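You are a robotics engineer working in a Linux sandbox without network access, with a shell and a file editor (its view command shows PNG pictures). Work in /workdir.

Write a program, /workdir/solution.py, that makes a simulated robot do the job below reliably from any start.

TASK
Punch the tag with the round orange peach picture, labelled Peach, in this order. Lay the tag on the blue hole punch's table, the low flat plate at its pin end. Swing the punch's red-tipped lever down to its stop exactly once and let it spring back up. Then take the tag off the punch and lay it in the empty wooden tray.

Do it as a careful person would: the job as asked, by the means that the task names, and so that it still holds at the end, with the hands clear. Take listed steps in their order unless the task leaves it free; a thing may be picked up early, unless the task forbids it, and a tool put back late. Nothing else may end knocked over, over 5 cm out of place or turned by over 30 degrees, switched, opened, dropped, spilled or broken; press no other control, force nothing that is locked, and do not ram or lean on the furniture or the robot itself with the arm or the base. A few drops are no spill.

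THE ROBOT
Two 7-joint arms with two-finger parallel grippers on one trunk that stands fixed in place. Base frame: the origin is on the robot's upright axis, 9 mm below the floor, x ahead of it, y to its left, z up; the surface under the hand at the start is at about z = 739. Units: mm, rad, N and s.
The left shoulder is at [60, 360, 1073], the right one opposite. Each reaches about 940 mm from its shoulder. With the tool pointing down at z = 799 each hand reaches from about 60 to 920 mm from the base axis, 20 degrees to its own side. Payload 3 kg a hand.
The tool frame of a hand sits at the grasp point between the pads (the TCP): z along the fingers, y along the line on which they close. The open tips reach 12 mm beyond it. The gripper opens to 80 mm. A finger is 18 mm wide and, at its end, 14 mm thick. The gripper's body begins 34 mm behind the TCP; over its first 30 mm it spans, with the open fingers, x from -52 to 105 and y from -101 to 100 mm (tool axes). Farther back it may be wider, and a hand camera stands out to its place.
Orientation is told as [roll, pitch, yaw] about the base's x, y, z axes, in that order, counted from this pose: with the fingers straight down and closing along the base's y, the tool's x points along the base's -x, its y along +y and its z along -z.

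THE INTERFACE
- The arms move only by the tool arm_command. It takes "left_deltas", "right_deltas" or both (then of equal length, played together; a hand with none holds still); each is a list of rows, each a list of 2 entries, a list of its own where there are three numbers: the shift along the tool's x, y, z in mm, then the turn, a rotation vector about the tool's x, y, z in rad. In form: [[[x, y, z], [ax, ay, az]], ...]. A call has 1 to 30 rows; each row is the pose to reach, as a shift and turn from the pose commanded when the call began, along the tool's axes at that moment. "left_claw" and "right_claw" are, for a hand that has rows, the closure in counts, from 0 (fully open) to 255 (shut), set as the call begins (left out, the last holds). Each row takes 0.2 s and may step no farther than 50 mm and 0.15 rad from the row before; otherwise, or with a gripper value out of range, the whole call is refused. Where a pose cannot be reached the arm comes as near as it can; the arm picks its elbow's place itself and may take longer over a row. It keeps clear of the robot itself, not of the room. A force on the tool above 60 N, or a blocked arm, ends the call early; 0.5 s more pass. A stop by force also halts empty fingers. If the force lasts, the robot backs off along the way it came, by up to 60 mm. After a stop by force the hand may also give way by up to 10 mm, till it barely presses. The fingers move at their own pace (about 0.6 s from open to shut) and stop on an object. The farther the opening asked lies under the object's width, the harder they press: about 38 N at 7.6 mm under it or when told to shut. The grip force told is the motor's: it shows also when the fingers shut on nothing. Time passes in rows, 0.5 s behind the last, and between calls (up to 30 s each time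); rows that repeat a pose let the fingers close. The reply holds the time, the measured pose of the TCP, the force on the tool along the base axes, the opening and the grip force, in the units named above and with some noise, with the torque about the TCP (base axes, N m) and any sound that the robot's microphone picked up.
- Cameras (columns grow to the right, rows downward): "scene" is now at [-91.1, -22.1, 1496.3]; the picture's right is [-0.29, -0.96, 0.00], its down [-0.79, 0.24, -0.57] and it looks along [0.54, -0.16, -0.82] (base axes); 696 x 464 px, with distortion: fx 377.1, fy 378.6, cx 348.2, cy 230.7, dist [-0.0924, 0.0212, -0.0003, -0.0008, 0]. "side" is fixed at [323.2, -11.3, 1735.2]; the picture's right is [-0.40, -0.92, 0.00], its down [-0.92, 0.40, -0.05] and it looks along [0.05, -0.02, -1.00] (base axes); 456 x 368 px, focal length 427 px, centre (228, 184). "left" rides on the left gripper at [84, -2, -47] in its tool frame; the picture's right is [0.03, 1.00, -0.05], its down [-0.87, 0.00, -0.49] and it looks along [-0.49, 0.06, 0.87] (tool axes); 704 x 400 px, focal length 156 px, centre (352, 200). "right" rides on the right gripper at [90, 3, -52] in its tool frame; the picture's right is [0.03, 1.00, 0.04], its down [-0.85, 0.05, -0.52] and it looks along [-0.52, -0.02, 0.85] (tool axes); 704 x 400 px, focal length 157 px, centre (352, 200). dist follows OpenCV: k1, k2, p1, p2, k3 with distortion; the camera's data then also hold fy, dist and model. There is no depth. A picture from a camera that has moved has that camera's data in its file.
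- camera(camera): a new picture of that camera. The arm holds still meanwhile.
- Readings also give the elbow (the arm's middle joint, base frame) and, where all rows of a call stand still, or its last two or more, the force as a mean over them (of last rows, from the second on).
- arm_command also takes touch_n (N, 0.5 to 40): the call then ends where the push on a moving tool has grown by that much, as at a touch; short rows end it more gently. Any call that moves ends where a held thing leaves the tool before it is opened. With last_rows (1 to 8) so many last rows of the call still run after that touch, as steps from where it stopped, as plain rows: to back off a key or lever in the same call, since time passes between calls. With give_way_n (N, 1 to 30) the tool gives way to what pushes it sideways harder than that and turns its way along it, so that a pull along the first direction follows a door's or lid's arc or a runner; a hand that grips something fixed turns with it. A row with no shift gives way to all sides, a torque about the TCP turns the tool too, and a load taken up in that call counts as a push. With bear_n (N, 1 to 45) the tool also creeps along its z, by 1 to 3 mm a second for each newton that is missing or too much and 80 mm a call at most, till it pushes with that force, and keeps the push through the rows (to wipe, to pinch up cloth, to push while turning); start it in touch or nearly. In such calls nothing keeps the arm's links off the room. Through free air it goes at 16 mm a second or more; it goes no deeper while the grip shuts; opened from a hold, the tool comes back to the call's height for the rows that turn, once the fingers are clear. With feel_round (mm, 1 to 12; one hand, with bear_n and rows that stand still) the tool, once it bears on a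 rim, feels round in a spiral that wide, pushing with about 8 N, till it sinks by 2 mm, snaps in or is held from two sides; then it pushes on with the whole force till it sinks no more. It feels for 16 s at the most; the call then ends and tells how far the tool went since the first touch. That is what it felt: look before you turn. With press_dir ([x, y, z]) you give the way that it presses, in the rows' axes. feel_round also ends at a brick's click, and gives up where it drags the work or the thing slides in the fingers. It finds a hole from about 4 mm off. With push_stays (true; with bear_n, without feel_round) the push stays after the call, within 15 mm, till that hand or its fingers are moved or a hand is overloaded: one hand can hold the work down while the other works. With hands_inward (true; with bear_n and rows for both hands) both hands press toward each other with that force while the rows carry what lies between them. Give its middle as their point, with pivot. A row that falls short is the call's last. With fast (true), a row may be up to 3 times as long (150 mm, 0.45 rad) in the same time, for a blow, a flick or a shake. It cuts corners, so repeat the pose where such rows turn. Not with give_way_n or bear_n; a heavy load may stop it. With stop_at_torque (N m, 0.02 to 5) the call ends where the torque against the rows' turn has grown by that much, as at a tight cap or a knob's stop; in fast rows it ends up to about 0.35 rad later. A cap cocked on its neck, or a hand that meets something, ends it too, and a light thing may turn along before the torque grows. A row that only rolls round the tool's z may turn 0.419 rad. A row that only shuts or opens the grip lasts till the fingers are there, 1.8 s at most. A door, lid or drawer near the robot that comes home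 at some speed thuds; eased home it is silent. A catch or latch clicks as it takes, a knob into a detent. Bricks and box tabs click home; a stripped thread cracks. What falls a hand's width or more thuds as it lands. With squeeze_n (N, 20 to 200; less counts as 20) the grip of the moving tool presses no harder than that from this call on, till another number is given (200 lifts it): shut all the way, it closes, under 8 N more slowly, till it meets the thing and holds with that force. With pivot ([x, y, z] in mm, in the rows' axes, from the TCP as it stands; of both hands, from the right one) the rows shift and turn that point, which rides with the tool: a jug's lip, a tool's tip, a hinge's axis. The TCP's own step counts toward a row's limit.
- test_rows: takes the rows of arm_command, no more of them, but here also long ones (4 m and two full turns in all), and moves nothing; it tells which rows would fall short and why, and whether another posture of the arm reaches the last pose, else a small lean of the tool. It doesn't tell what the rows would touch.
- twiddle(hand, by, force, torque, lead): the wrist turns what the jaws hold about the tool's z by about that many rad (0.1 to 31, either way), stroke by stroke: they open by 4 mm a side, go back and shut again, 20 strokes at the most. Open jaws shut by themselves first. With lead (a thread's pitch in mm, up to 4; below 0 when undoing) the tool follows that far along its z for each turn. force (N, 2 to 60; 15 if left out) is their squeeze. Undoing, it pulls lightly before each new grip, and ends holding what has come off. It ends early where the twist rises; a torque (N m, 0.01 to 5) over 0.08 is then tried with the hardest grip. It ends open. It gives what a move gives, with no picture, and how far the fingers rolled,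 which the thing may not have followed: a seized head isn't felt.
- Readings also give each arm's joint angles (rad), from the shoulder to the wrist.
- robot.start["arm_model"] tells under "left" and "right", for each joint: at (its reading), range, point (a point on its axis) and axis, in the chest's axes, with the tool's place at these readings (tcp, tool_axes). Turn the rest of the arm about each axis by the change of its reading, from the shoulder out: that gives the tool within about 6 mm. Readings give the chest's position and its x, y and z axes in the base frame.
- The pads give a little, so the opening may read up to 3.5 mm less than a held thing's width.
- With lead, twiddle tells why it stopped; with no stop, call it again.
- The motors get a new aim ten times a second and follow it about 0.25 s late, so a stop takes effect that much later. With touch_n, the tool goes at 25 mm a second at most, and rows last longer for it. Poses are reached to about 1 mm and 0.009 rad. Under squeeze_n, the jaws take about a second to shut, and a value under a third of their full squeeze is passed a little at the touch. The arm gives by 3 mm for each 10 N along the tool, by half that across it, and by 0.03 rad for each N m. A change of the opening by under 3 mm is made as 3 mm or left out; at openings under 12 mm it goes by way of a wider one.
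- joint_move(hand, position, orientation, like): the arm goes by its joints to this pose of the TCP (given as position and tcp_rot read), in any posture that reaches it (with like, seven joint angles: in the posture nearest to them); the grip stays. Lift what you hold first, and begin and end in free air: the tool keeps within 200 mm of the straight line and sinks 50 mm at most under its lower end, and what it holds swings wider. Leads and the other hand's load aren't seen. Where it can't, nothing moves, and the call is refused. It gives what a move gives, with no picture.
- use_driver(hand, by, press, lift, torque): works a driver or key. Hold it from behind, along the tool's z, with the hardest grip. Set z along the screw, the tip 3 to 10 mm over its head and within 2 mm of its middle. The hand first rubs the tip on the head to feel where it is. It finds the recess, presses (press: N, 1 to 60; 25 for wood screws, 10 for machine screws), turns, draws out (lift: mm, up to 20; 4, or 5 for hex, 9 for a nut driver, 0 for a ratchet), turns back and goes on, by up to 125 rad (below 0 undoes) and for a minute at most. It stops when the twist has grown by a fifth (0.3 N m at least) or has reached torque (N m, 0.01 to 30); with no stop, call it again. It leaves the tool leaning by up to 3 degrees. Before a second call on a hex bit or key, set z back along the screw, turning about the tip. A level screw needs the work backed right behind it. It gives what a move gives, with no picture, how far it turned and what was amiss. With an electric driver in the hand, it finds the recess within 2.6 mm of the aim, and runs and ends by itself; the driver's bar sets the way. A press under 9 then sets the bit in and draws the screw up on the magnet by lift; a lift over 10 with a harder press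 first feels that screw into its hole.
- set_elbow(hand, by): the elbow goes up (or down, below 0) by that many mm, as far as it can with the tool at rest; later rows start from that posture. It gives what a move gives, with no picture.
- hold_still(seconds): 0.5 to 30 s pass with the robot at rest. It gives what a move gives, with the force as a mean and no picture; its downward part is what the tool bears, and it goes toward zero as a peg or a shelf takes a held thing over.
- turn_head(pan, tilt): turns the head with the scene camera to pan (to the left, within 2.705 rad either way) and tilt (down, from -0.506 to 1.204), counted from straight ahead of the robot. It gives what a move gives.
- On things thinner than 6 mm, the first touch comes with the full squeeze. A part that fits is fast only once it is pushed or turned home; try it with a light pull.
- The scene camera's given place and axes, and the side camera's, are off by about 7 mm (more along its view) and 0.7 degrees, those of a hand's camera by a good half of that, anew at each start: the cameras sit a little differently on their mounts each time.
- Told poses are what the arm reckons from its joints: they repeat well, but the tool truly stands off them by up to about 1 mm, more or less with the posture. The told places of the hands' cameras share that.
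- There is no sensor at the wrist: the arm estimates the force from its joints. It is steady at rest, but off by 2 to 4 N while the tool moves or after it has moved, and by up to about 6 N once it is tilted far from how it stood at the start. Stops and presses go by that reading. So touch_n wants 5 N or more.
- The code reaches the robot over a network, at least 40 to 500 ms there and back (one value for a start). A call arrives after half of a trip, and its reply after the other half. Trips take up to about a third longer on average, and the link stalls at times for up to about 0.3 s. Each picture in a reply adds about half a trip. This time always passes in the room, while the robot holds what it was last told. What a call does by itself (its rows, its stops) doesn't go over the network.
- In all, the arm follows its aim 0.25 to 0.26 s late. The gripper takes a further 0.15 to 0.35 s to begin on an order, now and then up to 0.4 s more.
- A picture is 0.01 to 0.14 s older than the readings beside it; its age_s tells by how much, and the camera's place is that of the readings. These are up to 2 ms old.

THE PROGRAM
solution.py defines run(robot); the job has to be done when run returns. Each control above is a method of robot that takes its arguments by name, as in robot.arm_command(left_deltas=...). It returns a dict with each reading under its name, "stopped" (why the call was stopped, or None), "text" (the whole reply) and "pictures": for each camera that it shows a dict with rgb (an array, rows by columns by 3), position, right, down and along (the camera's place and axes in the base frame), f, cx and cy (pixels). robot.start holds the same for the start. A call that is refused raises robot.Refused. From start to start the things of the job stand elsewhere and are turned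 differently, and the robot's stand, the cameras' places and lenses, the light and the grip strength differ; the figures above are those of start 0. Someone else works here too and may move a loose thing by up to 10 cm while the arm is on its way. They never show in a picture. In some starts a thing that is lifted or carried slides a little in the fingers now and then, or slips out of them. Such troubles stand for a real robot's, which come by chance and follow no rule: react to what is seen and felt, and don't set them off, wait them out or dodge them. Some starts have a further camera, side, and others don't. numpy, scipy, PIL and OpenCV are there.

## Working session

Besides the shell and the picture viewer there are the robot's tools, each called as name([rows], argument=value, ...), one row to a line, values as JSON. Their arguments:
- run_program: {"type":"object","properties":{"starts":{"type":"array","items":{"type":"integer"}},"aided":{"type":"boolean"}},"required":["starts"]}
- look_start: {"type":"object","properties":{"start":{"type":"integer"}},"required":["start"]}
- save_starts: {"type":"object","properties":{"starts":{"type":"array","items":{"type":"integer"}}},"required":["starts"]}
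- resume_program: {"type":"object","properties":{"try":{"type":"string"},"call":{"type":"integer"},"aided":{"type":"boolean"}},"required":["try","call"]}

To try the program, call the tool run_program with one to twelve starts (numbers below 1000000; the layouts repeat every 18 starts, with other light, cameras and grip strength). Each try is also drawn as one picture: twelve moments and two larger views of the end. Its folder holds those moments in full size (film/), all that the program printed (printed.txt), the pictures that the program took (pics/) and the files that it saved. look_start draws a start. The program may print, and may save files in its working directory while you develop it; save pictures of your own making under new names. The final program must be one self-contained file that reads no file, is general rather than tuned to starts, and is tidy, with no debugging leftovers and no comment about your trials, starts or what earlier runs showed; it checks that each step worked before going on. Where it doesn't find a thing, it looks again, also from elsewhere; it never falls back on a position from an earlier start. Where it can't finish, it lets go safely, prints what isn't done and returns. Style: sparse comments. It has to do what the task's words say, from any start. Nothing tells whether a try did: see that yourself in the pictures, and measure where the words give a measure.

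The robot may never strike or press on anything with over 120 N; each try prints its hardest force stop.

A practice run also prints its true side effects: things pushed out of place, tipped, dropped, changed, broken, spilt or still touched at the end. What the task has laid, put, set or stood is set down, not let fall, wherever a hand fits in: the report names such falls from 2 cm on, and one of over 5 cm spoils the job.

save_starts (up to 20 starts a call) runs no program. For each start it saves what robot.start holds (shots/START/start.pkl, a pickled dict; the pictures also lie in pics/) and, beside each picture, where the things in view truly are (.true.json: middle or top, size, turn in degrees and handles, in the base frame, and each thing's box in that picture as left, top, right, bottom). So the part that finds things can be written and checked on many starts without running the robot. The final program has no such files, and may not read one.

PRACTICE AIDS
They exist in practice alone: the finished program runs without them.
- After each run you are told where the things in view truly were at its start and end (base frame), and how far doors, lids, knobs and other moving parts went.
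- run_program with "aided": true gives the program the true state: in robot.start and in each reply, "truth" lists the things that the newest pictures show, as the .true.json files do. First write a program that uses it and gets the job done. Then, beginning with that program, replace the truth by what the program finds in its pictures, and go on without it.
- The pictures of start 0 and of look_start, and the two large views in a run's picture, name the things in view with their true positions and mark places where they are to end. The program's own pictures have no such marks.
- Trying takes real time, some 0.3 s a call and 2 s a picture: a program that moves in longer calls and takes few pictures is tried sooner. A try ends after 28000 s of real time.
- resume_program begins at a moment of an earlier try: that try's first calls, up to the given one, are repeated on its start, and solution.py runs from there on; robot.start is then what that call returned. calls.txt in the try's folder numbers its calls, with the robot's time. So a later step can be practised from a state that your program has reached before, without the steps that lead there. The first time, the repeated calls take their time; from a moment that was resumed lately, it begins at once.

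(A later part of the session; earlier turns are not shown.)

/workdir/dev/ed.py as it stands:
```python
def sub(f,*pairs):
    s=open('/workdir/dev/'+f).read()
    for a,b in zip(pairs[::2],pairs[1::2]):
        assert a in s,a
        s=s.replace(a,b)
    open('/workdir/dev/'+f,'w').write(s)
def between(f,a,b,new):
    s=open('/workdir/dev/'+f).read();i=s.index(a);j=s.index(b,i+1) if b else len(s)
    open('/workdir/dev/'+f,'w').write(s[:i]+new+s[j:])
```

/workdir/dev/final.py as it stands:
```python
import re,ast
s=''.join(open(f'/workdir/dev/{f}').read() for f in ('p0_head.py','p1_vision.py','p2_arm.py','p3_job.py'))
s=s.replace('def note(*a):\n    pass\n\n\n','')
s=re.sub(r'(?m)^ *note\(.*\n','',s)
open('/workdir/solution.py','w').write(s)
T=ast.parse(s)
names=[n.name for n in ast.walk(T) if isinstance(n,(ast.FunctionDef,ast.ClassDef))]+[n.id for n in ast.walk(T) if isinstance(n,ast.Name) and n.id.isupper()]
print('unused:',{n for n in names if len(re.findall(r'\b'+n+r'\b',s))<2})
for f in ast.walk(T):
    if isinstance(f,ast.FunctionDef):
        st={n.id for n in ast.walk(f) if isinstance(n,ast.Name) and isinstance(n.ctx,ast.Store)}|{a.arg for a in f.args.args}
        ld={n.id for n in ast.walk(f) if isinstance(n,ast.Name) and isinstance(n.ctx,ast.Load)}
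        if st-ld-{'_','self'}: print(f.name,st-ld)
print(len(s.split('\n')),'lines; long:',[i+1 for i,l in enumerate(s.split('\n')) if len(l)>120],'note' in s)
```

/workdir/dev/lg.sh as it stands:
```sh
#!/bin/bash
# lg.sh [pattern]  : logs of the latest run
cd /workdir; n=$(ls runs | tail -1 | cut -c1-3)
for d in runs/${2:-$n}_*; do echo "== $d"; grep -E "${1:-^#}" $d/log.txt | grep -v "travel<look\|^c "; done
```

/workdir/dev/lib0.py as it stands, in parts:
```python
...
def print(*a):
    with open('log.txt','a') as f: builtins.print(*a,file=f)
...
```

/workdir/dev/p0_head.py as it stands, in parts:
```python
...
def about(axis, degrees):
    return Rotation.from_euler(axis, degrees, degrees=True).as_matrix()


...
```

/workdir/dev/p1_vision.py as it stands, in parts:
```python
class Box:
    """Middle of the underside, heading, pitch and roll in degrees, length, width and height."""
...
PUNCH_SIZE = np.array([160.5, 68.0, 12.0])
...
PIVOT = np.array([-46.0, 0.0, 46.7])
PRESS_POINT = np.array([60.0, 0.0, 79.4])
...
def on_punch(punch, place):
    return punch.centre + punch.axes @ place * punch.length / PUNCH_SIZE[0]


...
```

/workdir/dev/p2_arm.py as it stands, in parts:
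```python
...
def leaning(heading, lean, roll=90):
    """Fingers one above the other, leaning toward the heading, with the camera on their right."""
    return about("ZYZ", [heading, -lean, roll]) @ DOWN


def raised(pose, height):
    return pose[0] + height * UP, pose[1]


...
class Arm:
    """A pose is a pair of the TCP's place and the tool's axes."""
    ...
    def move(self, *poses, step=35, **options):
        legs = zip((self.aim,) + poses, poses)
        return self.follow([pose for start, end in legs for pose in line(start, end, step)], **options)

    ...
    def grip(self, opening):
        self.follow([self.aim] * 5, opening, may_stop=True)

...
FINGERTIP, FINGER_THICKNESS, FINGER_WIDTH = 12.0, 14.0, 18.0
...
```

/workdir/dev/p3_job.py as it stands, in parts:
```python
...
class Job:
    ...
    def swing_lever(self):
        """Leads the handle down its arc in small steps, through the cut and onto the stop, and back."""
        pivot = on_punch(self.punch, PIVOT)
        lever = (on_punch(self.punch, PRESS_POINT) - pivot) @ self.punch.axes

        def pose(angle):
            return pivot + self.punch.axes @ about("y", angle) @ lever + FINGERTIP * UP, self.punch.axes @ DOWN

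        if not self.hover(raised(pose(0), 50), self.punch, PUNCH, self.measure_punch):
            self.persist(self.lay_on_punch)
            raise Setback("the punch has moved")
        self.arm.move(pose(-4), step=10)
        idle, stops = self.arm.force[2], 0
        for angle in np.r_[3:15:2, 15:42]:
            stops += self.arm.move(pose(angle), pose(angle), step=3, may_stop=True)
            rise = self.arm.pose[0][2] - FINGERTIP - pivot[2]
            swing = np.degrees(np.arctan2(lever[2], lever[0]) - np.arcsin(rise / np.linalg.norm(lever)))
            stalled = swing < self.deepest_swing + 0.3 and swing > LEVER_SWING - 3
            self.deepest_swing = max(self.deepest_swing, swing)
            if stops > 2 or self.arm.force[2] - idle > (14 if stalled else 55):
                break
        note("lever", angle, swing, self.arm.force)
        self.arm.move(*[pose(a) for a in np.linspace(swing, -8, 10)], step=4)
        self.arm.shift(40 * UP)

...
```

```bash
cd /workdir; grep "^# 90" runs/041_start16016/log.txt; grep -H "swing_lever<" runs/*/log.txt | grep -v " w 0.0 " | cut -c1-140 | head -20; echo; grep -H "^v .*swing_lever" runs/0[1-3]*/log.txt | cut -c1-170 | head -40
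```

```text
# 90 swing_lever<punch_once [614. 182. 774.] q  w 1.5 F [ 1. -0.  3.] depth -26.0 x 179,79 y -1,-3 z 14,12,12 lever 21 stopped in row 2 (right hand): the force on the tool passed its limit at 60 N (the readings are from after the stop); the commanded pose is now the measured one
runs/041_start16016/log.txt:# 90 swing_lever<punch_once [614. 182. 774.] q  w 1.5 F [ 1. -0.  3.] depth -26.0 x 179,79 y -1,-3 z 14,12,12 le

runs/031_start21/log.txt:v 90 punch_once swing_lever tag punch[1, 1]
runs/031_start21/log.txt:v 93 punch_once swing_lever tag punch[0, -1]
runs/031_start21/log.txt:v 95 punch_once swing_lever lemon tag[[0, -9], [-2, 2]] tag punch[0, 1]
runs/031_start21/log.txt:v 97 punch_once swing_lever tag punch[0, 0]
runs/035_start22/log.txt:v 149 swing_lever move tag punch[0, 0]
runs/035_start22/log.txt:v 152 swing_lever move tag punch[0, 0]
runs/035_start22/log.txt:v 153 swing_lever move tag punch[0, 0]
runs/035_start22/log.txt:v 160 swing_lever move tag punch[1, 0]
runs/035_start22/log.txt:v 161 swing_lever move tag punch[-1, 0]
runs/035_start22/log.txt:v 162 swing_lever move tag punch[1, 0]
runs/035_start22/log.txt:v 164 swing_lever move tag punch[0, 0]
runs/036_start26/log.txt:v 96 swing_lever move tag punch[0, 0]
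runs/036_start26/log.txt:v 97 swing_lever move tag punch[0, 1]
runs/036_start26/log.txt:v 100 swing_lever move tag punch[0, -1]
runs/036_start26/log.txt:v 101 swing_lever move tag punch[0, 0]
runs/036_start26/log.txt:v 109 swing_lever move tag punch[0, 0]
runs/036_start26/log.txt:v 110 swing_lever move tag punch[0, 0]
runs/036_start26/log.txt:v 113 swing_lever move tag punch[0, 0]
```

```bash
cd /workdir/dev; cat > e9.py <<'E'


def run(robot):
    np.set_printoptions(suppress=True, linewidth=250, precision=1)
    def things(r):
        t = r.get('truth'); return {x['name']: x for x in (t if isinstance(t, list) else t['things'])}
    T = things(robot.start)
    class P:
        start = robot.start
        def arm_command(s, **k):
            r = robot.arm_command(**k); T.update(things(r)); s.last = r; return r
    R = P(); arm = Arm(R, 'right')
    def log(*a):
        with open('log.txt', 'a') as f: print(*a, file=f)
    for name, opening, yaw, lean, dx in CASES:
        p = T["tag punch's table"]; k = T['tag punch']['size'][1]/161; h = p['yaw']+90
        punch = Box(T['tag punch']['centre'][:2], T['tag punch']['foot_top_z'][0], h, 0, 0, k*PUNCH_SIZE)
        pivot = on_punch(punch, PIVOT); lever = (on_punch(punch, PRESS_POINT + (dx, 0, dx*.24)) - pivot) @ punch.axes
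        axes = leaning(h, lean, yaw)
        def pose(angle): return pivot + punch.axes @ about("y", angle) @ lever - FINGERTIP * axes[:, 2], axes
        arm.move(raised(pose(0), 30), opening=opening); arm.grip(opening); arm.move(pose(-4), step=10)
        out = []; c0 = np.array(T['tag punch']['centre']); y0 = T['tag punch']['yaw']
        for a in [3, 7, 11, 15, 18, 20, 21, 22, 23, 24, 23, 22, 23, 24, 23, 22, 23, 24]:
            s = arm.move(pose(a), pose(a), step=3, may_stop=True, touch_n=20)
            c = np.array(T['tag punch']['centre']); y = T['tag punch']['yaw']
            out.append((a, T['tag punch lever']['now'], arm.force[2], np.linalg.norm(c-c0), y-y0, s)); c0, y0 = c, y
        log('#', name); log(np.array(out).T)
        arm.move(*[pose(a) for a in np.linspace(21, -8, 10)], step=4, may_stop=True)
CASES = [('shut', 0, 0, 0, 0), ('shut', 0, 0, 0, 0), ('open5', 5, 0, 0, 0), ('yaw90', 0, 90, 0, -4), ('yaw90 open', 5, 90, 0, -4), ('lean20', 0, 0, 20, 4), ('lean20 yaw90', 0, 90, 20, 4)]
E
cat p0_head.py p1_vision.py p2_arm.py e9.py > ../solution.py
```

```text
(no output)
```

resume_program(try="041_start16016", call=74, aided=true)

```text
start 16016: the program ran to its end; ended at 307 s after 154 calls; force stops 1, the hardest at 60 N; side effects: the hand isn't clear of punch lever; picture: runs/042_start16016/film.png
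truly, at the start (base frame, mm): peach tag middle [505.0, 335.0, 742.0], its own corners [[451.0, 356.0, 742.0], [460.0, 298.0, 742.0], [559.0, 314.0, 742.0], [549.0, 372.0, 742.0]], 100% lying open; tag punch's table top [485.0, 171.0, 733.0], turned -85.0 degrees; tag punch lever middle [572.0, 179.0, 785.0], turned to -0.0 degrees (shut 0.0, open 21.0); wooden tag tray middle [479.0, -65.0, 730.0], turned -27.0 degrees; thread tension dial middle [726.0, -303.0, 949.0], turned to 90.0 degrees (shut 0.0, open 180.0); cream ribbon reel middle [505.0, 335.0, 732.0], turned 95.0 degrees; bobbin cover middle [699.0, -254.0, 796.0], slid to 0.0 (shut 0.0, open 34.0); brown thread bobbin middle [717.0, -252.0, 788.0], turned -85.0 degrees; presser foot middle [768.0, -247.0, 832.0], slid to 5.9 (shut 0.0, open 9.0); accessory drawer middle [741.0, -186.0, 760.0], slid to 0.0 (shut 0.0, open 53.0); feed dog middle [754.0, -249.0, 795.0], slid to -0.0 (shut -1.0, open 3.0); stitch width dial middle [726.0, -384.0, 919.0], turned to 96.0 degrees (shut 0.0, open 120.0); plum tag middle [678.0, 52.0, 722.0], its own corners [[627.0, 80.0, 722.0], [629.0, 21.0, 722.0], [729.0, 25.0, 722.0], [727.0, 84.0, 722.0]], 100% lying open; presser foot lever middle [860.0, -228.0, 884.0], turned to 70.0 degrees (shut 0.0, open 70.0); tag punch middle [550.0, 177.0, 748.0], turned -85.0 degrees; muslin strip middle [652.0, 318.0, 722.0], its own corners [[594.0, 344.0, 722.0], [595.0, 297.0, 722.0], [709.0, 293.0, 722.0], [709.0, 340.0, 722.0]], 100% lying open
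truly, at the end (base frame, mm): peach tag middle [490.0, 172.0, 734.0], its own corners [[438.0, 197.0, 736.0], [443.0, 138.0, 736.0], [542.0, 147.0, 734.0], [537.0, 205.0, 734.0]], 100% lying open; tag punch's table top [491.0, 176.0, 733.0], turned -86.0 degrees; tag punch lever middle [578.0, 183.0, 785.0], turned to -0.0 degrees (shut 0.0, open 21.0); wooden tag tray middle [479.0, -65.0, 730.0], turned -27.0 degrees; punch pin middle [525.0, 179.0, 755.0], slid to -0.0 (shut 0.0, open 5.0); tag punch middle [556.0, 181.0, 748.0], turned -86.0 degrees; apple tag middle [664.0, 206.0, 722.0], its own corners [[612.0, 231.0, 722.0], [617.0, 172.0, 722.0], [717.0, 181.0, 722.0], [711.0, 240.0, 722.0]], 100% lying open; lemon tag middle [668.0, 130.0, 722.0], its own corners [[612.0, 147.0, 722.0], [626.0, 89.0, 722.0], [723.0, 113.0, 722.0], [709.0, 170.0, 722.0]], 100% lying open; muslin strip middle [652.0, 318.0, 722.0], its own corners [[594.0, 344.0, 722.0], [595.0, 297.0, 722.0], [709.0, 293.0, 722.0], [709.0, 340.0, 722.0]], 100% lying open; plum tag middle [678.0, 52.0, 722.0], its own corners [[627.0, 80.0, 722.0], [629.0, 21.0, 722.0], [729.0, 25.0, 722.0], [727.0, 84.0, 722.0]], 100% lying open; cream ribbon reel middle [510.0, 336.0, 732.0], turned 94.0 degrees; beige backing card middle [792.0, 170.0, 722.0], its own corners [[734.0, 196.0, 722.0], [742.0, 130.0, 722.0], [851.0, 144.0, 722.0], [843.0, 210.0, 722.0]], 100% lying open; cherry picture middle [787.0, 256.0, 722.0], its own corners [[736.0, 275.0, 722.0], [746.0, 219.0, 722.0], [839.0, 236.0, 722.0], [829.0, 292.0, 722.0]], 100% lying open; brown backing card middle [800.0, 84.0, 722.0], its own corners [[744.0, 116.0, 722.0], [747.0, 49.0, 722.0], [856.0, 53.0, 722.0], [854.0, 120.0, 722.0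]], 100% lying open; pear picture middle [781.0, 331.0, 722.0], its own corners [[732.0, 359.0, 722.0], [734.0, 302.0, 722.0], [829.0, 304.0, 722.0], [828.0, 361.0, 722.0]], 100% lying open; journal page middle [656.0, 464.0, 722.0], its own corners [[579.0, 503.0, 722.0], [593.0, 404.0, 722.0], [733.0, 424.0, 722.0], [718.0, 523.0, 722.0]], 100% lying open
truly, parts that move: tag punch lever turns from 0 (shut) to 21 (open) degrees: -0 at the start, -0 to 21 on the way, -0 at the end; thread tension dial turns from 0 (shut) to 180 (open) degrees: 90 at the start, 90 to 90 on the way, 90 at the end; bobbin cover slides from 0 (shut) to 34 (open) mm: 0 at the start, 0 to 0 on the way, 0 at the end; presser foot slides from 0 (shut) to 9 (open) mm: 5.9 at the start, 5.9 to 5.9 on the way, 5.9 at the end; accessory drawer slides from 0 (shut) to 53 (open) mm: 0 at the start, 0 to 0 on the way, 0 at the end; feed dog slides from -1 (shut) to 3 (open) mm: -0 at the start, -0 to -0 on the way, -0 at the end; stitch width dial turns from 0 (shut) to 120 (open) degrees: 96 at the start, 96 to 96 on the way, 96 at the end; presser foot lever turns from 0 (shut) to 70 (open) degrees: 70 at the start, 70 to 70 on the way, 70 at the end
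```

```bash
cd /workdir; dev/lg.sh '.' | cut -c1-170
```

```text
== runs/042_start16016
# shut
[[ 3.   7.  11.  15.  18.  20.  21.  22.  23.  24.  23.  22.  23.  24.  23.  22.  23.  24. ]
 [ 3.4  6.9 10.  12.  13.5 14.2 15.1 21.  21.  21.  21.  21.  21.  21.  21.  21.  21.  21. ]
 [ 1.7  2.   6.1 11.8 13.9 16.7 16.9  6.9  7.7 11.1  8.1  6.6  7.8 11.3  8.1  6.6  7.9 11.3]
 [ 0.   0.   1.   0.   1.   0.   0.   1.   1.   1.   0.   1.   0.   1.   1.   0.   0.   0. ]
 [ 0.   0.   0.   0.   0.   0.   0.   0.   0.   0.   0.   0.   0.   0.   0.   0.   0.   0. ]
 [ 0.   0.   0.   0.   0.   0.   0.   0.   0.   0.   0.   0.   0.   0.   0.   0.   0.   0. ]]
# shut
[[ 3.   7.  11.  15.  18.  20.  21.  22.  23.  24.  23.  22.  23.  24.  23.  22.  23.  24. ]
 [ 3.5  7.3  9.8 12.2 13.6 14.4 21.  21.  21.  21.  21.  21.  21.  21.  21.  21.  21.  21. ]
 [ 1.4  2.2  5.2 10.7 14.6 16.7  2.8  5.   6.8  9.9  8.3  5.1  6.5  9.8  8.2  5.3  6.7  9.9]
 [ 0.   0.   0.   1.   1.   1.4  1.4  1.   0.   0.   0.   0.   0.   0.   0.   0.   0.   0. ]
 [ 0.   0.   0.   0.   0.   0.   0.   0.   0.   0.   0.   0.   0.   0.   0.   0.   0.   0. ]
 [ 0.   0.   0.   0.   0.   0.   0.   0.   0.   0.   0.   0.   0.   0.   0.   0.   0.   0. ]]
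# open5
[[ 3.   7.  11.  15.  18.  20.  21.  22.  23.  24.  23.  22.  23.  24.  23.  22.  23.  24. ]
 [ 3.5  7.2 10.  12.  13.6 14.6 21.  21.  21.  21.  21.  21.  21.  21.  21.  21.  21.  21. ]
 [ 1.7  3.   5.2 11.4 13.8 16.2  3.5  6.5  8.9 11.4  7.7  5.7  7.3  9.   8.   4.9  7.3  8.7]
 [ 0.   0.   0.   1.   1.   0.   1.4  0.   1.4  0.   0.   0.   0.   0.   0.   0.   0.   0. ]
 [ 0.   0.   0.   0.   0.   0.   0.  -1.   1.   0.  -1.   0.   0.   0.   0.   0.   0.   0. ]
 [ 0.   0.   0.   0.   0.   0.   0.   0.   0.   0.   0.   0.   0.   0.   0.   0.   0.   0. ]]
# yaw90
[[ 3.   7.  11.  15.  18.  20.  21.  22.  23.  24.  23.  22.  23.  24.  23.  22.  23.  24. ]
 [ 3.9  7.5  9.9 11.8 13.5 14.3 21.  21.  21.  21.  21.  21.  21.  21.  21.  21.  21.  21. ]
 [ 3.   1.7  4.9 11.1 15.8 16.7  4.1  4.7  7.2  9.4  7.3  5.   5.6  8.5  6.9  5.7  6.6  9.5]
 [ 0.   0.   0.   0.   1.   1.   1.4  0.   0.   0.   0.   0.   0.   0.   0.   0.   0.   0. ]
 [ 0.   0.   0.   0.   0.   1.  -1.   0.   0.   0.   0.   0.   0.   0.   0.   0.   0.   0. ]
 [ 0.   0.   0.   0.   0.   0.   0.   0.   0.   0.   0.   0.   0.   0.   0.   0.   0.   0. ]]
# yaw90 open
[[ 3.   7.  11.  15.  18.  20.  21.  22.  23.  24.  23.  22.  23.  24.  23.  22.  23.  24. ]
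 [ 4.   7.4 10.  12.  13.6 14.4 15.2 21.  21.  21.  21.  21.  21.  21.  21.  21.  21.  21. ]
 [ 2.8  2.5  5.7 12.5 16.2 17.7 18.7  7.6  8.9 11.2  8.9  7.3  8.5 10.6  8.6  7.1  8.  10.2]
 [ 0.   0.   0.   0.   0.   1.   1.   0.   0.   0.   0.   0.   0.   0.   0.   0.   0.   0. ]
 [ 0.   0.   0.   0.   0.   0.   0.   0.   0.   0.   0.   0.   0.   0.   0.   0.   0.   0. ]
 [ 0.   0.   0.   0.   0.   0.   0.   0.   0.   0.   0.   0.   0.   0.   0.   0.   0.   0. ]]
# lean20
[[ 3.   7.  11.  15.  18.  20.  21.  22.  23.  24.  23.  22.  23.  24.  23.  22.  23.  24. ]
 [ 3.7  8.1 10.3 12.3 14.6 21.  21.  21.  21.  21.  21.  21.  21.  20.5 21.  21.  21.  21. ]
 [ 3.   3.   7.3 12.9 16.3  4.7  7.1 10.4 13.7 17.  13.9 10.5 13.8  2.5 13.7 10.5 13.9 17.2]
 [ 1.   1.   0.   0.   0.   0.   0.   0.   0.   0.   0.   0.   0.   2.   0.   1.   0.   1. ]
 [ 0.   0.   0.   0.   0.   0.   0.   0.   0.   0.   0.   0.   0.   1.   0.   0.   0.   0. ]
 [ 0.   0.   0.   0.   0.   0.   0.   0.   0.   0.   0.   0.   0.   1.   0.   0.   0.   0. ]]
# lean20 yaw90
[[ 3.   7.  11.  15.  18.  20.  21.  22.  23.  24.  23.  22.  23.  24.  23.  22.  23.  24. ]
 [ 4.   8.4 10.8 12.7 14.9 21.  21.  21.  21.  21.  21.  21.  21.  21.  21.  21.  21.  21. ]
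 [ 2.8  3.3  9.4 15.1 18.3  8.9 10.3 13.4 15.2 17.8 14.8 12.9 14.  16.9 14.7 12.7 14.7 17.2]
 [ 0.   0.   1.   0.   1.4  0.   0.   0.   0.   1.4  0.   0.   0.   0.   0.   0.   0.   0. ]
 [ 0.   0.   0.   0.   0.   0.   0.   0.   0.   0.   0.   0.   0.   0.   0.   0.   0.   0. ]
 [ 0.   0.   0.   0.   0.   0.   0.   0.   0.   0.   0.   0.   0.   0.   0.   0.   0.   0. ]]
```

```bash
cd /workdir/dev; python3 - <<'E'
from ed import *
sub('p3_job.py','(14 if stalled else 55)','(10 if stalled else 55)')
E
python3 final.py; cd ..; grep -n "note\|open(\|truth\|harness" solution.py; python3 -c "import solution; print('ok')"; grep -n -A24 "def swing_lever" solution.py; cp solution.py dev/final_v2.py
```

```text
unused: set()
1074 lines; long: [] False
ok
894:    def swing_lever(self):
895-        """Leads the handle down its arc in small steps, through the cut and onto the stop, and back."""
896-        pivot = on_punch(self.punch, PIVOT)
897-        lever = (on_punch(self.punch, PRESS_POINT) - pivot) @ self.punch.axes
898-
899-        def pose(angle):
900-            return pivot + self.punch.axes @ about("y", angle) @ lever + FINGERTIP * UP, self.punch.axes @ DOWN
901-
902-        if not self.hover(raised(pose(0), 50), self.punch, PUNCH, self.measure_punch):
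903-            self.persist(self.lay_on_punch)
904-            raise Setback("the punch has moved")
905-        self.arm.move(pose(-4), step=10)
906-        idle, stops = self.arm.force[2], 0
907-        for angle in np.r_[3:15:2, 15:42]:
908-            stops += self.arm.move(pose(angle), pose(angle), step=3, may_stop=True)
909-            rise = self.arm.pose[0][2] - FINGERTIP - pivot[2]
910-            swing = np.degrees(np.arctan2(lever[2], lever[0]) - np.arcsin(rise / np.linalg.norm(lever)))
911-            stalled = swing < self.deepest_swing + 0.3 and swing > LEVER_SWING - 3
912-            self.deepest_swing = max(self.deepest_swing, swing)
913-            if stops > 2 or self.arm.force[2] - idle > (10 if stalled else 55):
914-                break
915-        self.arm.move(*[pose(a) for a in np.linspace(swing, -8, 10)], step=4)
916-        self.arm.shift(40 * UP)
917-
918-    def lever_is_up(self, *stance):
```

run_program(starts=[20012,21001,22003,23002,24015,25017,26014,27012,28007,29000,30010,31007])

```text
start 20012: the program ran to its end; ended at 257 s after 154 calls; force stops 0; side effects: none; picture: runs/043_start20012/film.png
truly, at the start (base frame, mm): peach tag middle [505.0, 335.0, 742.0], its own corners [[451.0, 357.0, 742.0], [460.0, 298.0, 742.0], [559.0, 314.0, 742.0], [549.0, 373.0, 742.0]], 100% lying open; tag punch's table top [485.0, 171.0, 733.0], turned -85.0 degrees; tag punch lever middle [572.0, 179.0, 785.0], turned to -0.0 degrees (shut 0.0, open 21.0); wooden tag tray middle [480.0, -64.0, 730.0], turned -27.0 degrees; cream ribbon reel middle [505.0, 335.0, 732.0], turned 95.0 degrees; muslin strip middle [652.0, 318.0, 722.0], its own corners [[594.0, 344.0, 722.0], [595.0, 297.0, 722.0], [709.0, 293.0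, 722.0], [709.0, 341.0, 722.0]], 100% lying open; tag punch middle [550.0, 177.0, 748.0], turned -85.0 degrees; journal page middle [656.0, 464.0, 722.0], its own corners [[579.0, 503.0, 722.0], [593.0, 404.0, 722.0], [732.0, 424.0, 722.0], [718.0, 523.0, 722.0]], 100% lying open; thread tension dial middle [727.0, -303.0, 949.0], turned to 90.0 degrees (shut 0.0, open 180.0); needle bar middle [755.0, -248.0, 857.0], slid to 0.0 (shut -1.0, open 21.0); apple tag middle [663.0, 210.0, 722.0], its own corners [[612.0, 237.0, 722.0], [615.0, 178.0, 722.0], [715.0, 183.0, 722.0], [712.0, 242.0, 722.0]], 100% lying open; plum tag middle [678.0, 53.0, 722.0], its own corners [[627.0, 80.0, 722.0], [629.0, 21.0, 722.0], [729.0, 25.0, 722.0], [727.0, 84.0, 722.0]], 100% lying open; presser foot middle [768.0, -247.0, 832.0], slid to 5.9 (shut 0.0, open 9.0); bobbin cover middle [699.0, -253.0, 796.0], slid to 0.0 (shut 0.0, open 34.0); accessory drawer middle [741.0, -186.0, 760.0], slid to 0.0 (shut 0.0, open 53.0); brown thread bobbin middle [717.0, -252.0, 788.0], turned -85.0 degrees
truly, at the end (base frame, mm): peach tag middle [487.0, -65.0, 726.0], its own corners [[456.0, -16.0, 728.0], [429.0, -68.0, 728.0], [518.0, -114.0, 726.0], [545.0, -62.0, 726.0]], 100% lying open; tag punch's table top [486.0, 171.0, 733.0], turned -85.0 degrees; tag punch lever middle [573.0, 179.0, 785.0], turned to -0.0 degrees (shut 0.0, open 21.0); wooden tag tray middle [480.0, -64.0, 730.0], turned -27.0 degrees; bobbin cover middle [699.0, -253.0, 796.0], slid to 0.0 (shut 0.0, open 34.0); tag punch middle [551.0, 177.0, 748.0], turned -85.0 degrees; thread tension dial middle [727.0, -303.0, 949.0], turned to 90.0 degrees (shut 0.0, open 180.0); plum tag middle [678.0, 53.0, 722.0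], its own corners [[627.0, 80.0, 722.0], [629.0, 21.0, 722.0], [729.0, 25.0, 722.0], [727.0, 84.0, 722.0]], 100% lying open; needle bar middle [755.0, -248.0, 857.0], slid to 0.0 (shut -1.0, open 21.0); accessory drawer middle [741.0, -186.0, 760.0], slid to 0.0 (shut 0.0, open 53.0); lemon tag middle [667.0, 131.0, 722.0], its own corners [[612.0, 149.0, 722.0], [624.0, 92.0, 722.0], [722.0, 113.0, 722.0], [710.0, 170.0, 722.0]], 100% lying open; presser foot middle [768.0, -247.0, 832.0], slid to 5.9 (shut 0.0, open 9.0); stitch width dial middle [726.0, -384.0, 919.0], turned to 96.0 degrees (shut 0.0, open 120.0)
truly, parts that move: tag punch lever turns from 0 (shut) to 21 (open) degrees: -0 at the start, -0 to 21 on the way, -0 at the end; thread tension dial turns from 0 (shut) to 180 (open) degrees: 90 at the start, 90 to 90 on the way, 90 at the end; needle bar slides from -1 (shut) to 21 (open) mm: 0 at the start, 0 to 0 on the way, 0 at the end; presser foot slides from 0 (shut) to 9 (open) mm: 5.9 at the start, 5.9 to 5.9 on the way, 5.9 at the end; bobbin cover slides from 0 (shut) to 34 (open) mm: 0 at the start, 0 to 0 on the way, 0 at the end; accessory drawer slides from 0 (shut) to 53 (open) mm: 0 at the start, 0 to 0 on the way, 0 at the end; presser foot lever turns from 0 (shut) to 70 (open) degrees: 70 at the start, 70 to 70 on the way, 70 at the end; stitch width dial turns from 0 (shut) to 120 (open) degrees: 96 at the start, 96 to 96 on the way, 96 at the end

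start 21001: the program ran to its end; ended at 270 s after 154 calls; force stops 0; side effects: none; picture: runs/043_start21001/film.png
truly, at the start (base frame, mm): peach tag middle [453.0, 382.0, 818.0], its own corners [[392.0, 405.0, 818.0], [403.0, 340.0, 818.0], [514.0, 358.0, 818.0], [503.0, 424.0, 818.0]], 100% lying open; tag punch's table top [432.0, 197.0, 809.0], turned -85.0 degrees; tag punch lever middle [530.0, 206.0, 867.0], turned to -0.0 degrees (shut 0.0, open 21.0); wooden tag tray middle [459.0, -248.0, 806.0], turned 61.0 degrees; thread tension dial middle [707.0, -335.0, 1051.0], turned to 90.0 degrees (shut 0.0, open 180.0); needle bar middle [739.0, -273.0, 948.0], slid to 0.0 (shut -1.0, open 24.0); presser foot middle [753.0, -272.0, 920.0], slid to 6.6 (shut 0.0, open 10.0); bobbin cover middle [675.0, -280.0, 880.0], slid to 0.0 (shut 0.0, open 39.0); cream ribbon reel middle [453.0, 382.0, 807.0], turned -85.0 degrees; brown thread bobbin middle [695.0, -278.0, 870.0], turned -85.0 degrees; presser foot lever middle [856.0, -249.0, 979.0], turned to 70.0 degrees (shut 0.0, open 70.0); feed dog middle [738.0, -274.0, 879.0], slid to -0.0 (shut -1.0, open 3.0); tag punch middle [505.0, 204.0, 826.0], turned -85.0 degrees; accessory drawer middle [722.0, -204.0, 840.0], slid to 0.0 (shut 0.0, open 60.0); muslin strip middle [619.0, 364.0, 797.0], its own corners [[553.0, 392.0, 797.0], [555.0, 339.0, 797.0], [684.0, 336.0, 797.0], [683.0, 389.0, 797.0]], 100% lying open; stitch width dial middle [707.0, -426.0, 1018.0], turned to 96.0 degrees (shut 0.0, open 120.0)
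truly, at the end (base frame, mm): peach tag middle [466.0, -252.0, 801.0], its own corners [[434.0, -195.0, 801.0], [401.0, -253.0, 801.0], [499.0, -308.0, 801.0], [532.0, -251.0, 801.0]], 100% lying open; tag punch's table top [433.0, 197.0, 809.0], turned -84.0 degrees; tag punch lever middle [531.0, 207.0, 867.0], turned to -0.0 degrees (shut 0.0, open 21.0); wooden tag tray middle [459.0, -248.0, 806.0], turned 61.0 degrees; bobbin cover middle [675.0, -280.0, 880.0], slid to 0.0 (shut 0.0, open 39.0); plum tag middle [650.0, 65.0, 797.0], its own corners [[592.0, 95.0, 797.0], [595.0, 29.0, 797.0], [707.0, 34.0, 797.0], [704.0, 100.0, 797.0]], 100% lying open; tag punch middle [506.0, 204.0, 826.0], turned -84.0 degrees; brown thread bobbin middle [695.0, -278.0, 870.0], turned -85.0 degrees; needle bar middle [739.0, -273.0, 948.0], slid to 0.0 (shut -1.0, open 24.0); accessory drawer middle [722.0, -204.0, 840.0], slid to 0.0 (shut 0.0, open 60.0); lemon tag middle [638.0, 151.0, 797.0], its own corners [[575.0, 170.0, 797.0], [591.0, 106.0, 797.0], [700.0, 132.0, 797.0], [685.0, 197.0, 797.0]], 100% lying open; presser foot middle [753.0, -272.0, 920.0], slid to 6.6 (shut 0.0, open 10.0)
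truly, parts that move: tag punch lever turns from 0 (shut) to 21 (open) degrees: -0 at the start, -0 to 21 on the way, -0 at the end; thread tension dial turns from 0 (shut) to 180 (open) degrees: 90 at the start, 90 to 90 on the way, 90 at the end; needle bar slides from -1 (shut) to 24 (open) mm: 0 at the start, 0 to 0 on the way, 0 at the end; presser foot slides from 0 (shut) to 10 (open) mm: 6.6 at the start, 6.6 to 6.6 on the way, 6.6 at the end; bobbin cover slides from 0 (shut) to 39 (open) mm: 0 at the start, 0 to 0 on the way, 0 at the end; presser foot lever turns from 0 (shut) to 70 (open) degrees: 70 at the start, 70 to 70 on the way, 70 at the end; feed dog slides from -1 (shut) to 3 (open) mm: -0 at the start, -0 to -0 on the way, -0 at the end; accessory drawer slides from 0 (shut) to 60 (open) mm: 0 at the start, 0 to 0 on the way, 0 at the end

start 22003: the program ran to its end; ended at 215 s after 156 calls; force stops 0; side effects: none; picture: runs/043_start22003/film.png
truly, at the start (base frame, mm): peach tag middle [492.0, 350.0, 791.0], its own corners [[434.0, 374.0, 791.0], [443.0, 311.0, 791.0], [550.0, 326.0, 791.0], [541.0, 389.0, 791.0]], 100% lying open; tag punch's table top [468.0, 173.0, 784.0], turned -86.0 degrees; tag punch lever middle [562.0, 180.0, 839.0], turned to -0.0 degrees (shut 0.0, open 21.0); wooden tag tray middle [471.0, -228.0, 781.0], turned 50.0 degrees; thread tension dial middle [719.0, -342.0, 1016.0], turned to 90.0 degrees (shut 0.0, open 180.0); bobbin cover middle [690.0, -289.0, 852.0], slid to 0.0 (shut 0.0, open 37.0); cream ribbon reel middle [492.0, 350.0, 781.0], turned -86.0 degrees; brown thread bobbin middle [709.0, -287.0, 842.0], turned -86.0 degrees; accessory drawer middle [737.0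, -217.0, 813.0], slid to 0.0 (shut 0.0, open 58.0); presser foot middle [765.0, -283.0, 890.0], slid to 6.4 (shut 0.0, open 9.0); plum tag middle [673.0, 42.0, 772.0], its own corners [[619.0, 73.0, 772.0], [620.0, 9.0, 772.0], [728.0, 11.0, 772.0], [727.0, 75.0, 772.0]], 100% lying open; tag punch middle [538.0, 178.0, 799.0], turned -86.0 degrees; stitch width dial middle [717.0, -430.0, 984.0], turned to 96.0 degrees (shut 0.0, open 120.0); lemon tag middle [663.0, 127.0, 772.0], its own corners [[604.0, 148.0, 772.0], [616.0, 86.0, 772.0], [722.0, 105.0, 772.0], [711.0, 167.0, 772.0]], 100% lying open; presser foot lever middle [864.0, -264.0, 946.0], turned to 70.0 degrees (shut 0.0, open 70.0); muslin strip middle [651.0, 329.0, 772.0], its own corners [[589.0, 358.0, 772.0], [589.0, 307.0, 772.0], [712.0, 301.0, 772.0], [713.0, 352.0, 772.0]], 100% lying open
truly, at the end (base frame, mm): peach tag middle [475.0, -221.0, 776.0], its own corners [[415.0, -241.0, 778.0], [463.0, -283.0, 778.0], [534.0, -201.0, 776.0], [486.0, -159.0, 776.0]], 100% lying open; tag punch's table top [468.0, 174.0, 784.0], turned -86.0 degrees; tag punch lever middle [562.0, 180.0, 840.0], turned to -0.0 degrees (shut 0.0, open 21.0); wooden tag tray middle [471.0, -228.0, 781.0], turned 50.0 degrees; tag punch middle [538.0, 179.0, 800.0], turned -86.0 degrees; plum tag middle [673.0, 42.0, 772.0], its own corners [[619.0, 73.0, 772.0], [620.0, 9.0, 772.0], [728.0, 11.0, 772.0], [727.0, 75.0, 772.0]], 100% lying open; bobbin cover middle [690.0, -289.0, 852.0], slid to 0.0 (shut 0.0, open 37.0); thread tension dial middle [719.0, -342.0, 1016.0], turned to 90.0 degrees (shut 0.0, open 180.0); brown thread bobbin middle [709.0, -287.0, 842.0], turned -86.0 degrees; needle bar middle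 [751.0, -284.0, 917.0], slid to 0.0 (shut -1.0, open 23.0); accessory drawer middle [737.0, -217.0, 813.0], slid to 0.0 (shut 0.0, open 58.0); lemon tag middle [666.0, 126.0, 772.0], its own corners [[605.0, 143.0, 772.0], [621.0, 81.0, 772.0], [726.0, 108.0, 772.0], [710.0, 170.0, 772.0]], 100% lying open; presser foot middle [765.0, -283.0, 890.0], slid to 6.4 (shut 0.0, open 9.0)
truly, parts that move: tag punch lever turns from 0 (shut) to 21 (open) degrees: -0 at the start, -0 to 21 on the way, -0 at the end; thread tension dial turns from 0 (shut) to 180 (open) degrees: 90 at the start, 90 to 90 on the way, 90 at the end; bobbin cover slides from 0 (shut) to 37 (open) mm: 0 at the start, 0 to 0 on the way, 0 at the end; accessory drawer slides from 0 (shut) to 58 (open) mm: 0 at the start, 0 to 0 on the way, 0 at the end; presser foot slides from 0 (shut) to 9 (open) mm: 6.4 at the start, 6.4 to 6.4 on the way, 6.4 at the end; stitch width dial turns from 0 (shut) to 120 (open) degrees: 96 at the start, 96 to 96 on the way, 96 at the end; presser foot lever turns from 0 (shut) to 70 (open) degrees: 70 at the start, 70 to 70 on the way, 70 at the end; stitch length dial turns from 0 (shut) to 90 (open) degrees: 60 at the start, 60 to 60 on the way, 60 at the end

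start 23002: the program ran to its end; ended at 209 s after 158 calls; force stops 1, the hardest at 60 N; side effects: none; picture: runs/043_start23002/film.png
truly, at the start (base frame, mm): peach tag middle [522.0, 296.0, 724.0], its own corners [[468.0, 317.0, 724.0], [478.0, 259.0, 724.0], [576.0, 276.0, 724.0], [566.0, 334.0, 724.0]], 100% lying open; tag punch's table top [504.0, 133.0, 716.0], turned -84.0 degrees; tag punch lever middle [590.0, 141.0, 767.0], turned to -0.0 degrees (shut 0.0, open 21.0); wooden tag tray middle [454.0, -180.0, 713.0], turned 3.0 degrees; thread tension dial middle [747.0, -336.0, 930.0], turned to 90.0 degrees (shut 0.0, open 180.0); cream ribbon reel middle [522.0, 296.0, 714.0], turned -84.0 degrees; needle bar middle [775.0, -282.0, 839.0], slid to 0.0 (shut -1.0, open 21.0); bobbin cover middle [719.0, -287.0, 779.0], slid to 0.0 (shut 0.0, open 34.0); tag punch middle [568.0, 139.0, 730.0], turned -84.0 degrees; presser foot middle [788.0, -281.0, 814.0], slid to 5.9 (shut 0.0, open 9.0); stitch width dial middle [748.0, -417.0, 900.0], turned to 96.0 degrees (shut 0.0, open 120.0); brown thread bobbin middle [737.0, -286.0, 770.0], turned -84.0 degrees; accessory drawer middle [761.0, -220.0, 743.0], slid to 0.0 (shut 0.0, open 53.0); muslin strip middle [668.0, 281.0, 705.0], its own corners [[611.0, 306.0, 705.0], [612.0, 259.0, 705.0], [726.0, 256.0, 705.0], [725.0, 303.0, 705.0]], 100% lying open; stitch length dial middle [741.0, -458.0, 901.0], turned to 60.0 degrees (shut 0.0, open 90.0); presser foot lever middle [879.0, -260.0, 866.0], turned to 70.0 degrees (shut 0.0, open 70.0)
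truly, at the end (base frame, mm): peach tag middle [459.0, -177.0, 709.0], its own corners [[417.0, -137.0, 709.0], [404.0, -194.0, 709.0], [501.0, -216.0, 709.0], [514.0, -159.0, 709.0]], 100% lying open; tag punch's table top [505.0, 134.0, 716.0], turned -84.0 degrees; tag punch lever middle [591.0, 143.0, 767.0], turned to -0.0 degrees (shut 0.0, open 21.0); wooden tag tray middle [454.0, -180.0, 713.0], turned 3.0 degrees; tag punch middle [569.0, 141.0, 730.0], turned -84.0 degrees; plum tag middle [696.0, 17.0, 705.0], its own corners [[645.0, 44.0, 705.0], [648.0, -15.0, 705.0], [747.0, -10.0, 705.0], [744.0, 48.0, 705.0]], 100% lying open; bobbin cover middle [719.0, -287.0, 779.0], slid to 0.0 (shut 0.0, open 34.0); lemon tag middle [689.0, 93.0, 705.0], its own corners [[632.0, 105.0, 705.0], [650.0, 49.0, 705.0], [745.0, 80.0, 705.0], [727.0, 136.0, 705.0]], 100% lying open; brown thread bobbin middle [737.0, -286.0, 770.0], turned -84.0 degrees; needle bar middle [775.0, -282.0, 839.0], slid to 0.0 (shut -1.0, open 21.0); accessory drawer middle [761.0, -220.0, 743.0], slid to 0.0 (shut 0.0, open 53.0); apple tag middle [679.0, 174.0, 705.0], its own corners [[627.0, 199.0, 705.0], [633.0, 140.0, 705.0], [732.0, 149.0, 705.0], [726.0, 208.0, 705.0]], 100% lying open; presser foot middle [788.0, -281.0, 814.0], slid to 5.9 (shut 0.0, open 9.0)
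truly, parts that move: tag punch lever turns from 0 (shut) to 21 (open) degrees: -0 at the start, -0 to 21 on the way, -0 at the end; thread tension dial turns from 0 (shut) to 180 (open) degrees: 90 at the start, 90 to 90 on the way, 90 at the end; needle bar slides from -1 (shut) to 21 (open) mm: 0 at the start, 0 to 0 on the way, 0 at the end; bobbin cover slides from 0 (shut) to 34 (open) mm: 0 at the start, 0 to 0 on the way, 0 at the end; presser foot slides from 0 (shut) to 9 (open) mm: 5.9 at the start, 5.9 to 5.9 on the way, 5.9 at the end; stitch width dial turns from 0 (shut) to 120 (open) degrees: 96 at the start, 96 to 96 on the way, 96 at the end; accessory drawer slides from 0 (shut) to 53 (open) mm: 0 at the start, 0 to 0 on the way, 0 at the end; stitch length dial turns from 0 (shut) to 90 (open) degrees: 60 at the start, 60 to 60 on the way, 60 at the end

start 24015: the program ran to its end; ended at 237 s after 154 calls; force stops 0; side effects: none; picture: runs/043_start24015/film.png
truly, at the start (base frame, mm): peach tag middle [430.0, 371.0, 805.0], its own corners [[370.0, 394.0, 805.0], [380.0, 330.0, 805.0], [489.0, 347.0, 805.0], [479.0, 412.0, 805.0]], 100% lying open; tag punch's table top [408.0, 190.0, 795.0], turned -85.0 degrees; tag punch lever middle [504.0, 198.0, 852.0], turned to -0.0 degrees (shut 0.0, open 21.0); wooden tag tray middle [398.0, -62.0, 793.0], turned 47.0 degrees; plum tag middle [620.0, 59.0, 783.0], its own corners [[564.0, 90.0, 783.0], [566.0, 25.0, 783.0], [676.0, 29.0, 783.0], [674.0, 94.0, 783.0]], 100% lying open; tag punch middle [480.0, 196.0, 811.0], turned -85.0 degrees; cream ribbon reel middle [430.0, 371.0, 794.0], turned -85.0 degrees; lemon tag middle [608.0, 146.0, 783.0], its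 own corners [[548.0, 167.0, 783.0], [560.0, 103.0, 783.0], [668.0, 124.0, 783.0], [656.0, 188.0, 783.0]], 100% lying open; apple tag middle [604.0, 233.0, 783.0], its own corners [[548.0, 262.0, 783.0], [551.0, 197.0, 783.0], [661.0, 203.0, 783.0], [658.0, 268.0, 783.0]], 100% lying open; muslin strip middle [591.0, 352.0, 783.0], its own corners [[528.0, 381.0, 783.0], [529.0, 328.0, 783.0], [655.0, 324.0, 783.0], [654.0, 377.0, 783.0]], 100% lying open; accessory drawer middle [690.0, -204.0, 825.0], slid to 0.0 (shut 0.0, open 59.0); bobbin cover middle [643.0, -278.0, 865.0], slid to 0.0 (shut 0.0, open 38.0); brown backing card middle [755.0, 95.0, 783.0], its own corners [[693.0, 129.0, 783.0], [696.0, 56.0, 783.0], [817.0, 60.0, 783.0], [814.0, 134.0, 783.0]], 100% lying open; thread tension dial middle [674.0, -332.0, 1033.0], turned to 90.0 degrees (shut 0.0, open 180.0); brown thread bobbin middle [663.0, -276.0, 855.0], turned -85.0 degrees; presser foot middle [720.0, -271.0, 904.0], slid to 6.5 (shut 0.0, open 9.0)
truly, at the end (base frame, mm): peach tag middle [402.0, -67.0, 787.0], its own corners [[384.0, -6.0, 787.0], [339.0, -53.0, 787.0], [420.0, -128.0, 787.0], [464.0, -81.0, 787.0]], 100% lying open; tag punch's table top [409.0, 190.0, 795.0], turned -85.0 degrees; tag punch lever middle [504.0, 199.0, 852.0], turned to -0.0 degrees (shut 0.0, open 21.0); wooden tag tray middle [396.0, -61.0, 793.0], turned 47.0 degrees; bobbin cover middle [643.0, -278.0, 865.0], slid to 0.0 (shut 0.0, open 38.0); plum tag middle [620.0, 59.0, 783.0], its own corners [[564.0, 90.0, 783.0], [566.0, 25.0, 783.0], [676.0, 29.0, 783.0], [674.0, 94.0, 783.0]], 100% lying open; needle bar middle [706.0, -272.0, 932.0], slid to 0.0 (shut -1.0, open 23.0); brown thread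 bobbin middle [663.0, -276.0, 855.0], turned -85.0 degrees; accessory drawer middle [690.0, -204.0, 825.0], slid to 0.0 (shut 0.0, open 59.0); tag punch middle [480.0, 197.0, 812.0], turned -85.0 degrees; presser foot middle [720.0, -271.0, 904.0], slid to 6.5 (shut 0.0, open 9.0); feed dog middle [705.0, -272.0, 864.0], slid to -0.0 (shut -1.0, open 3.0); lemon tag middle [612.0, 147.0, 783.0], its own corners [[550.0, 159.0, 783.0], [571.0, 98.0, 783.0], [675.0, 134.0, 783.0], [654.0, 195.0, 783.0]], 100% lying open; stitch width dial middle [674.0, -421.0, 1000.0], turned to 96.0 degrees (shut 0.0, open 120.0); presser foot lever middle [821.0, -249.0, 962.0], turned to 70.0 degrees (shut 0.0, open 70.0); apple tag middle [606.0, 233.0, 783.0], its own corners [[549.0, 262.0, 783.0], [553.0, 197.0, 783.0], [663.0, 204.0, 783.0], [659.0, 269.0, 783.0]], 100% lying open
truly, parts that move: tag punch lever turns from 0 (shut) to 21 (open) degrees: -0 at the start, -0 to 21 on the way, -0 at the end; accessory drawer slides from 0 (shut) to 59 (open) mm: 0 at the start, 0 to 0 on the way, 0 at the end; bobbin cover slides from 0 (shut) to 38 (open) mm: 0 at the start, 0 to 0 on the way, 0 at the end; thread tension dial turns from 0 (shut) to 180 (open) degrees: 90 at the start, 90 to 90 on the way, 90 at the end; presser foot slides from 0 (shut) to 9 (open) mm: 6.5 at the start, 6.5 to 6.5 on the way, 6.5 at the end; feed dog slides from -1 (shut) to 3 (open) mm: -0 at the start, -0 to -0 on the way, -0 at the end; stitch width dial turns from 0 (shut) to 120 (open) degrees: 96 at the start, 96 to 96 on the way, 96 at the end; presser foot lever turns from 0 (shut) to 70 (open) degrees: 70 at the start, 70 to 70 on the way, 70 at the end

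start 25017: the program ran to its end; ended at 259 s after 153 calls; force stops 0; side effects: none; picture: runs/043_start25017/film.png
truly, at the start (base frame, mm): peach tag middle [540.0, 299.0, 808.0], its own corners [[485.0, 330.0, 807.0], [486.0, 266.0, 807.0], [595.0, 267.0, 807.0], [595.0, 332.0, 807.0]], 100% lying open; tag punch's table top [492.0, 124.0, 799.0], turned -93.0 degrees; tag punch lever middle [588.0, 118.0, 856.0], turned to -0.0 degrees (shut 0.0, open 21.0); wooden tag tray middle [441.0, -149.0, 796.0], turned 61.0 degrees; plum tag middle [682.0, -36.0, 787.0], its own corners [[631.0, 2.0, 787.0], [624.0, -62.0, 787.0], [733.0, -75.0, 787.0], [740.0, -10.0, 787.0]], 100% lying open; lemon tag middle [683.0, 51.0, 787.0], its own corners [[626.0, 80.0, 787.0], [629.0, 16.0, 787.0], [739.0, 21.0, 787.0], [736.0, 85.0, 787.0]], 100% lying open; cream ribbon reel middle [540.0, 299.0, 797.0], turned -93.0 degrees; thread tension dial middle [677.0, -430.0, 1035.0], turned to 90.0 degrees (shut 0.0, open 180.0); tag punch middle [564.0, 119.0, 815.0], turned -93.0 degrees; accessory drawer middle [712.0, -306.0, 829.0], slid to 0.0 (shut 0.0, open 59.0); presser foot middle [731.0, -376.0, 907.0], slid to 6.5 (shut 0.0, open 9.0); brown backing card middle [820.0, -21.0, 787.0], its own corners [[764.0, 22.0, 787.0], [756.0, -51.0, 787.0], [876.0, -64.0, 787.0], [884.0, 8.0, 787.0]], 100% lying open; presser foot lever middle [834.0, -370.0, 965.0], turned to 70.0 degrees (shut 0.0, open 70.0); bobbin cover middle [655.0, -372.0, 868.0], slid to 0.0 (shut 0.0, open 38.0); apple tag middle [692.0, 137.0, 787.0], its own corners [[640.0, 174.0, 787.0], [634.0, 110.0, 787.0], [744.0, 100.0, 787.0], [750.0, 164.0, 787.0]], 100% lying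 open; brown thread bobbin middle [675.0, -373.0, 859.0], turned -93.0 degrees
truly, at the end (base frame, mm): peach tag middle [448.0, -153.0, 792.0], its own corners [[417.0, -98.0, 793.0], [384.0, -154.0, 793.0], [480.0, -208.0, 791.0], [512.0, -152.0, 791.0]], 100% lying open; tag punch's table top [493.0, 123.0, 799.0], turned -93.0 degrees; tag punch lever middle [588.0, 118.0, 856.0], turned to -0.0 degrees (shut 0.0, open 21.0); wooden tag tray middle [441.0, -149.0, 796.0], turned 61.0 degrees; tag punch middle [564.0, 119.0, 815.0], turned -93.0 degrees; plum tag middle [682.0, -36.0, 787.0], its own corners [[631.0, 2.0, 787.0], [624.0, -62.0, 787.0], [733.0, -75.0, 787.0], [740.0, -10.0, 787.0]], 100% lying open; lemon tag middle [686.0, 50.0, 787.0], its own corners [[627.0, 74.0, 787.0], [637.0, 10.0, 787.0], [745.0, 26.0, 787.0], [736.0, 90.0, 787.0]], 100% lying open; bobbin cover middle [655.0, -372.0, 868.0], slid to 0.0 (shut 0.0, open 38.0); accessory drawer middle [712.0, -306.0, 829.0], slid to 0.0 (shut 0.0, open 59.0); brown thread bobbin middle [675.0, -373.0, 859.0], turned -93.0 degrees; apple tag middle [693.0, 137.0, 787.0], its own corners [[641.0, 174.0, 787.0], [635.0, 109.0, 787.0], [744.0, 100.0, 787.0], [750.0, 164.0, 787.0]], 100% lying open; needle bar middle [717.0, -375.0, 935.0], slid to 0.0 (shut -1.0, open 23.0); thread tension dial middle [677.0, -430.0, 1035.0], turned to 90.0 degrees (shut 0.0, open 180.0); presser foot middle [731.0, -376.0, 907.0], slid to 6.5 (shut 0.0, open 9.0)
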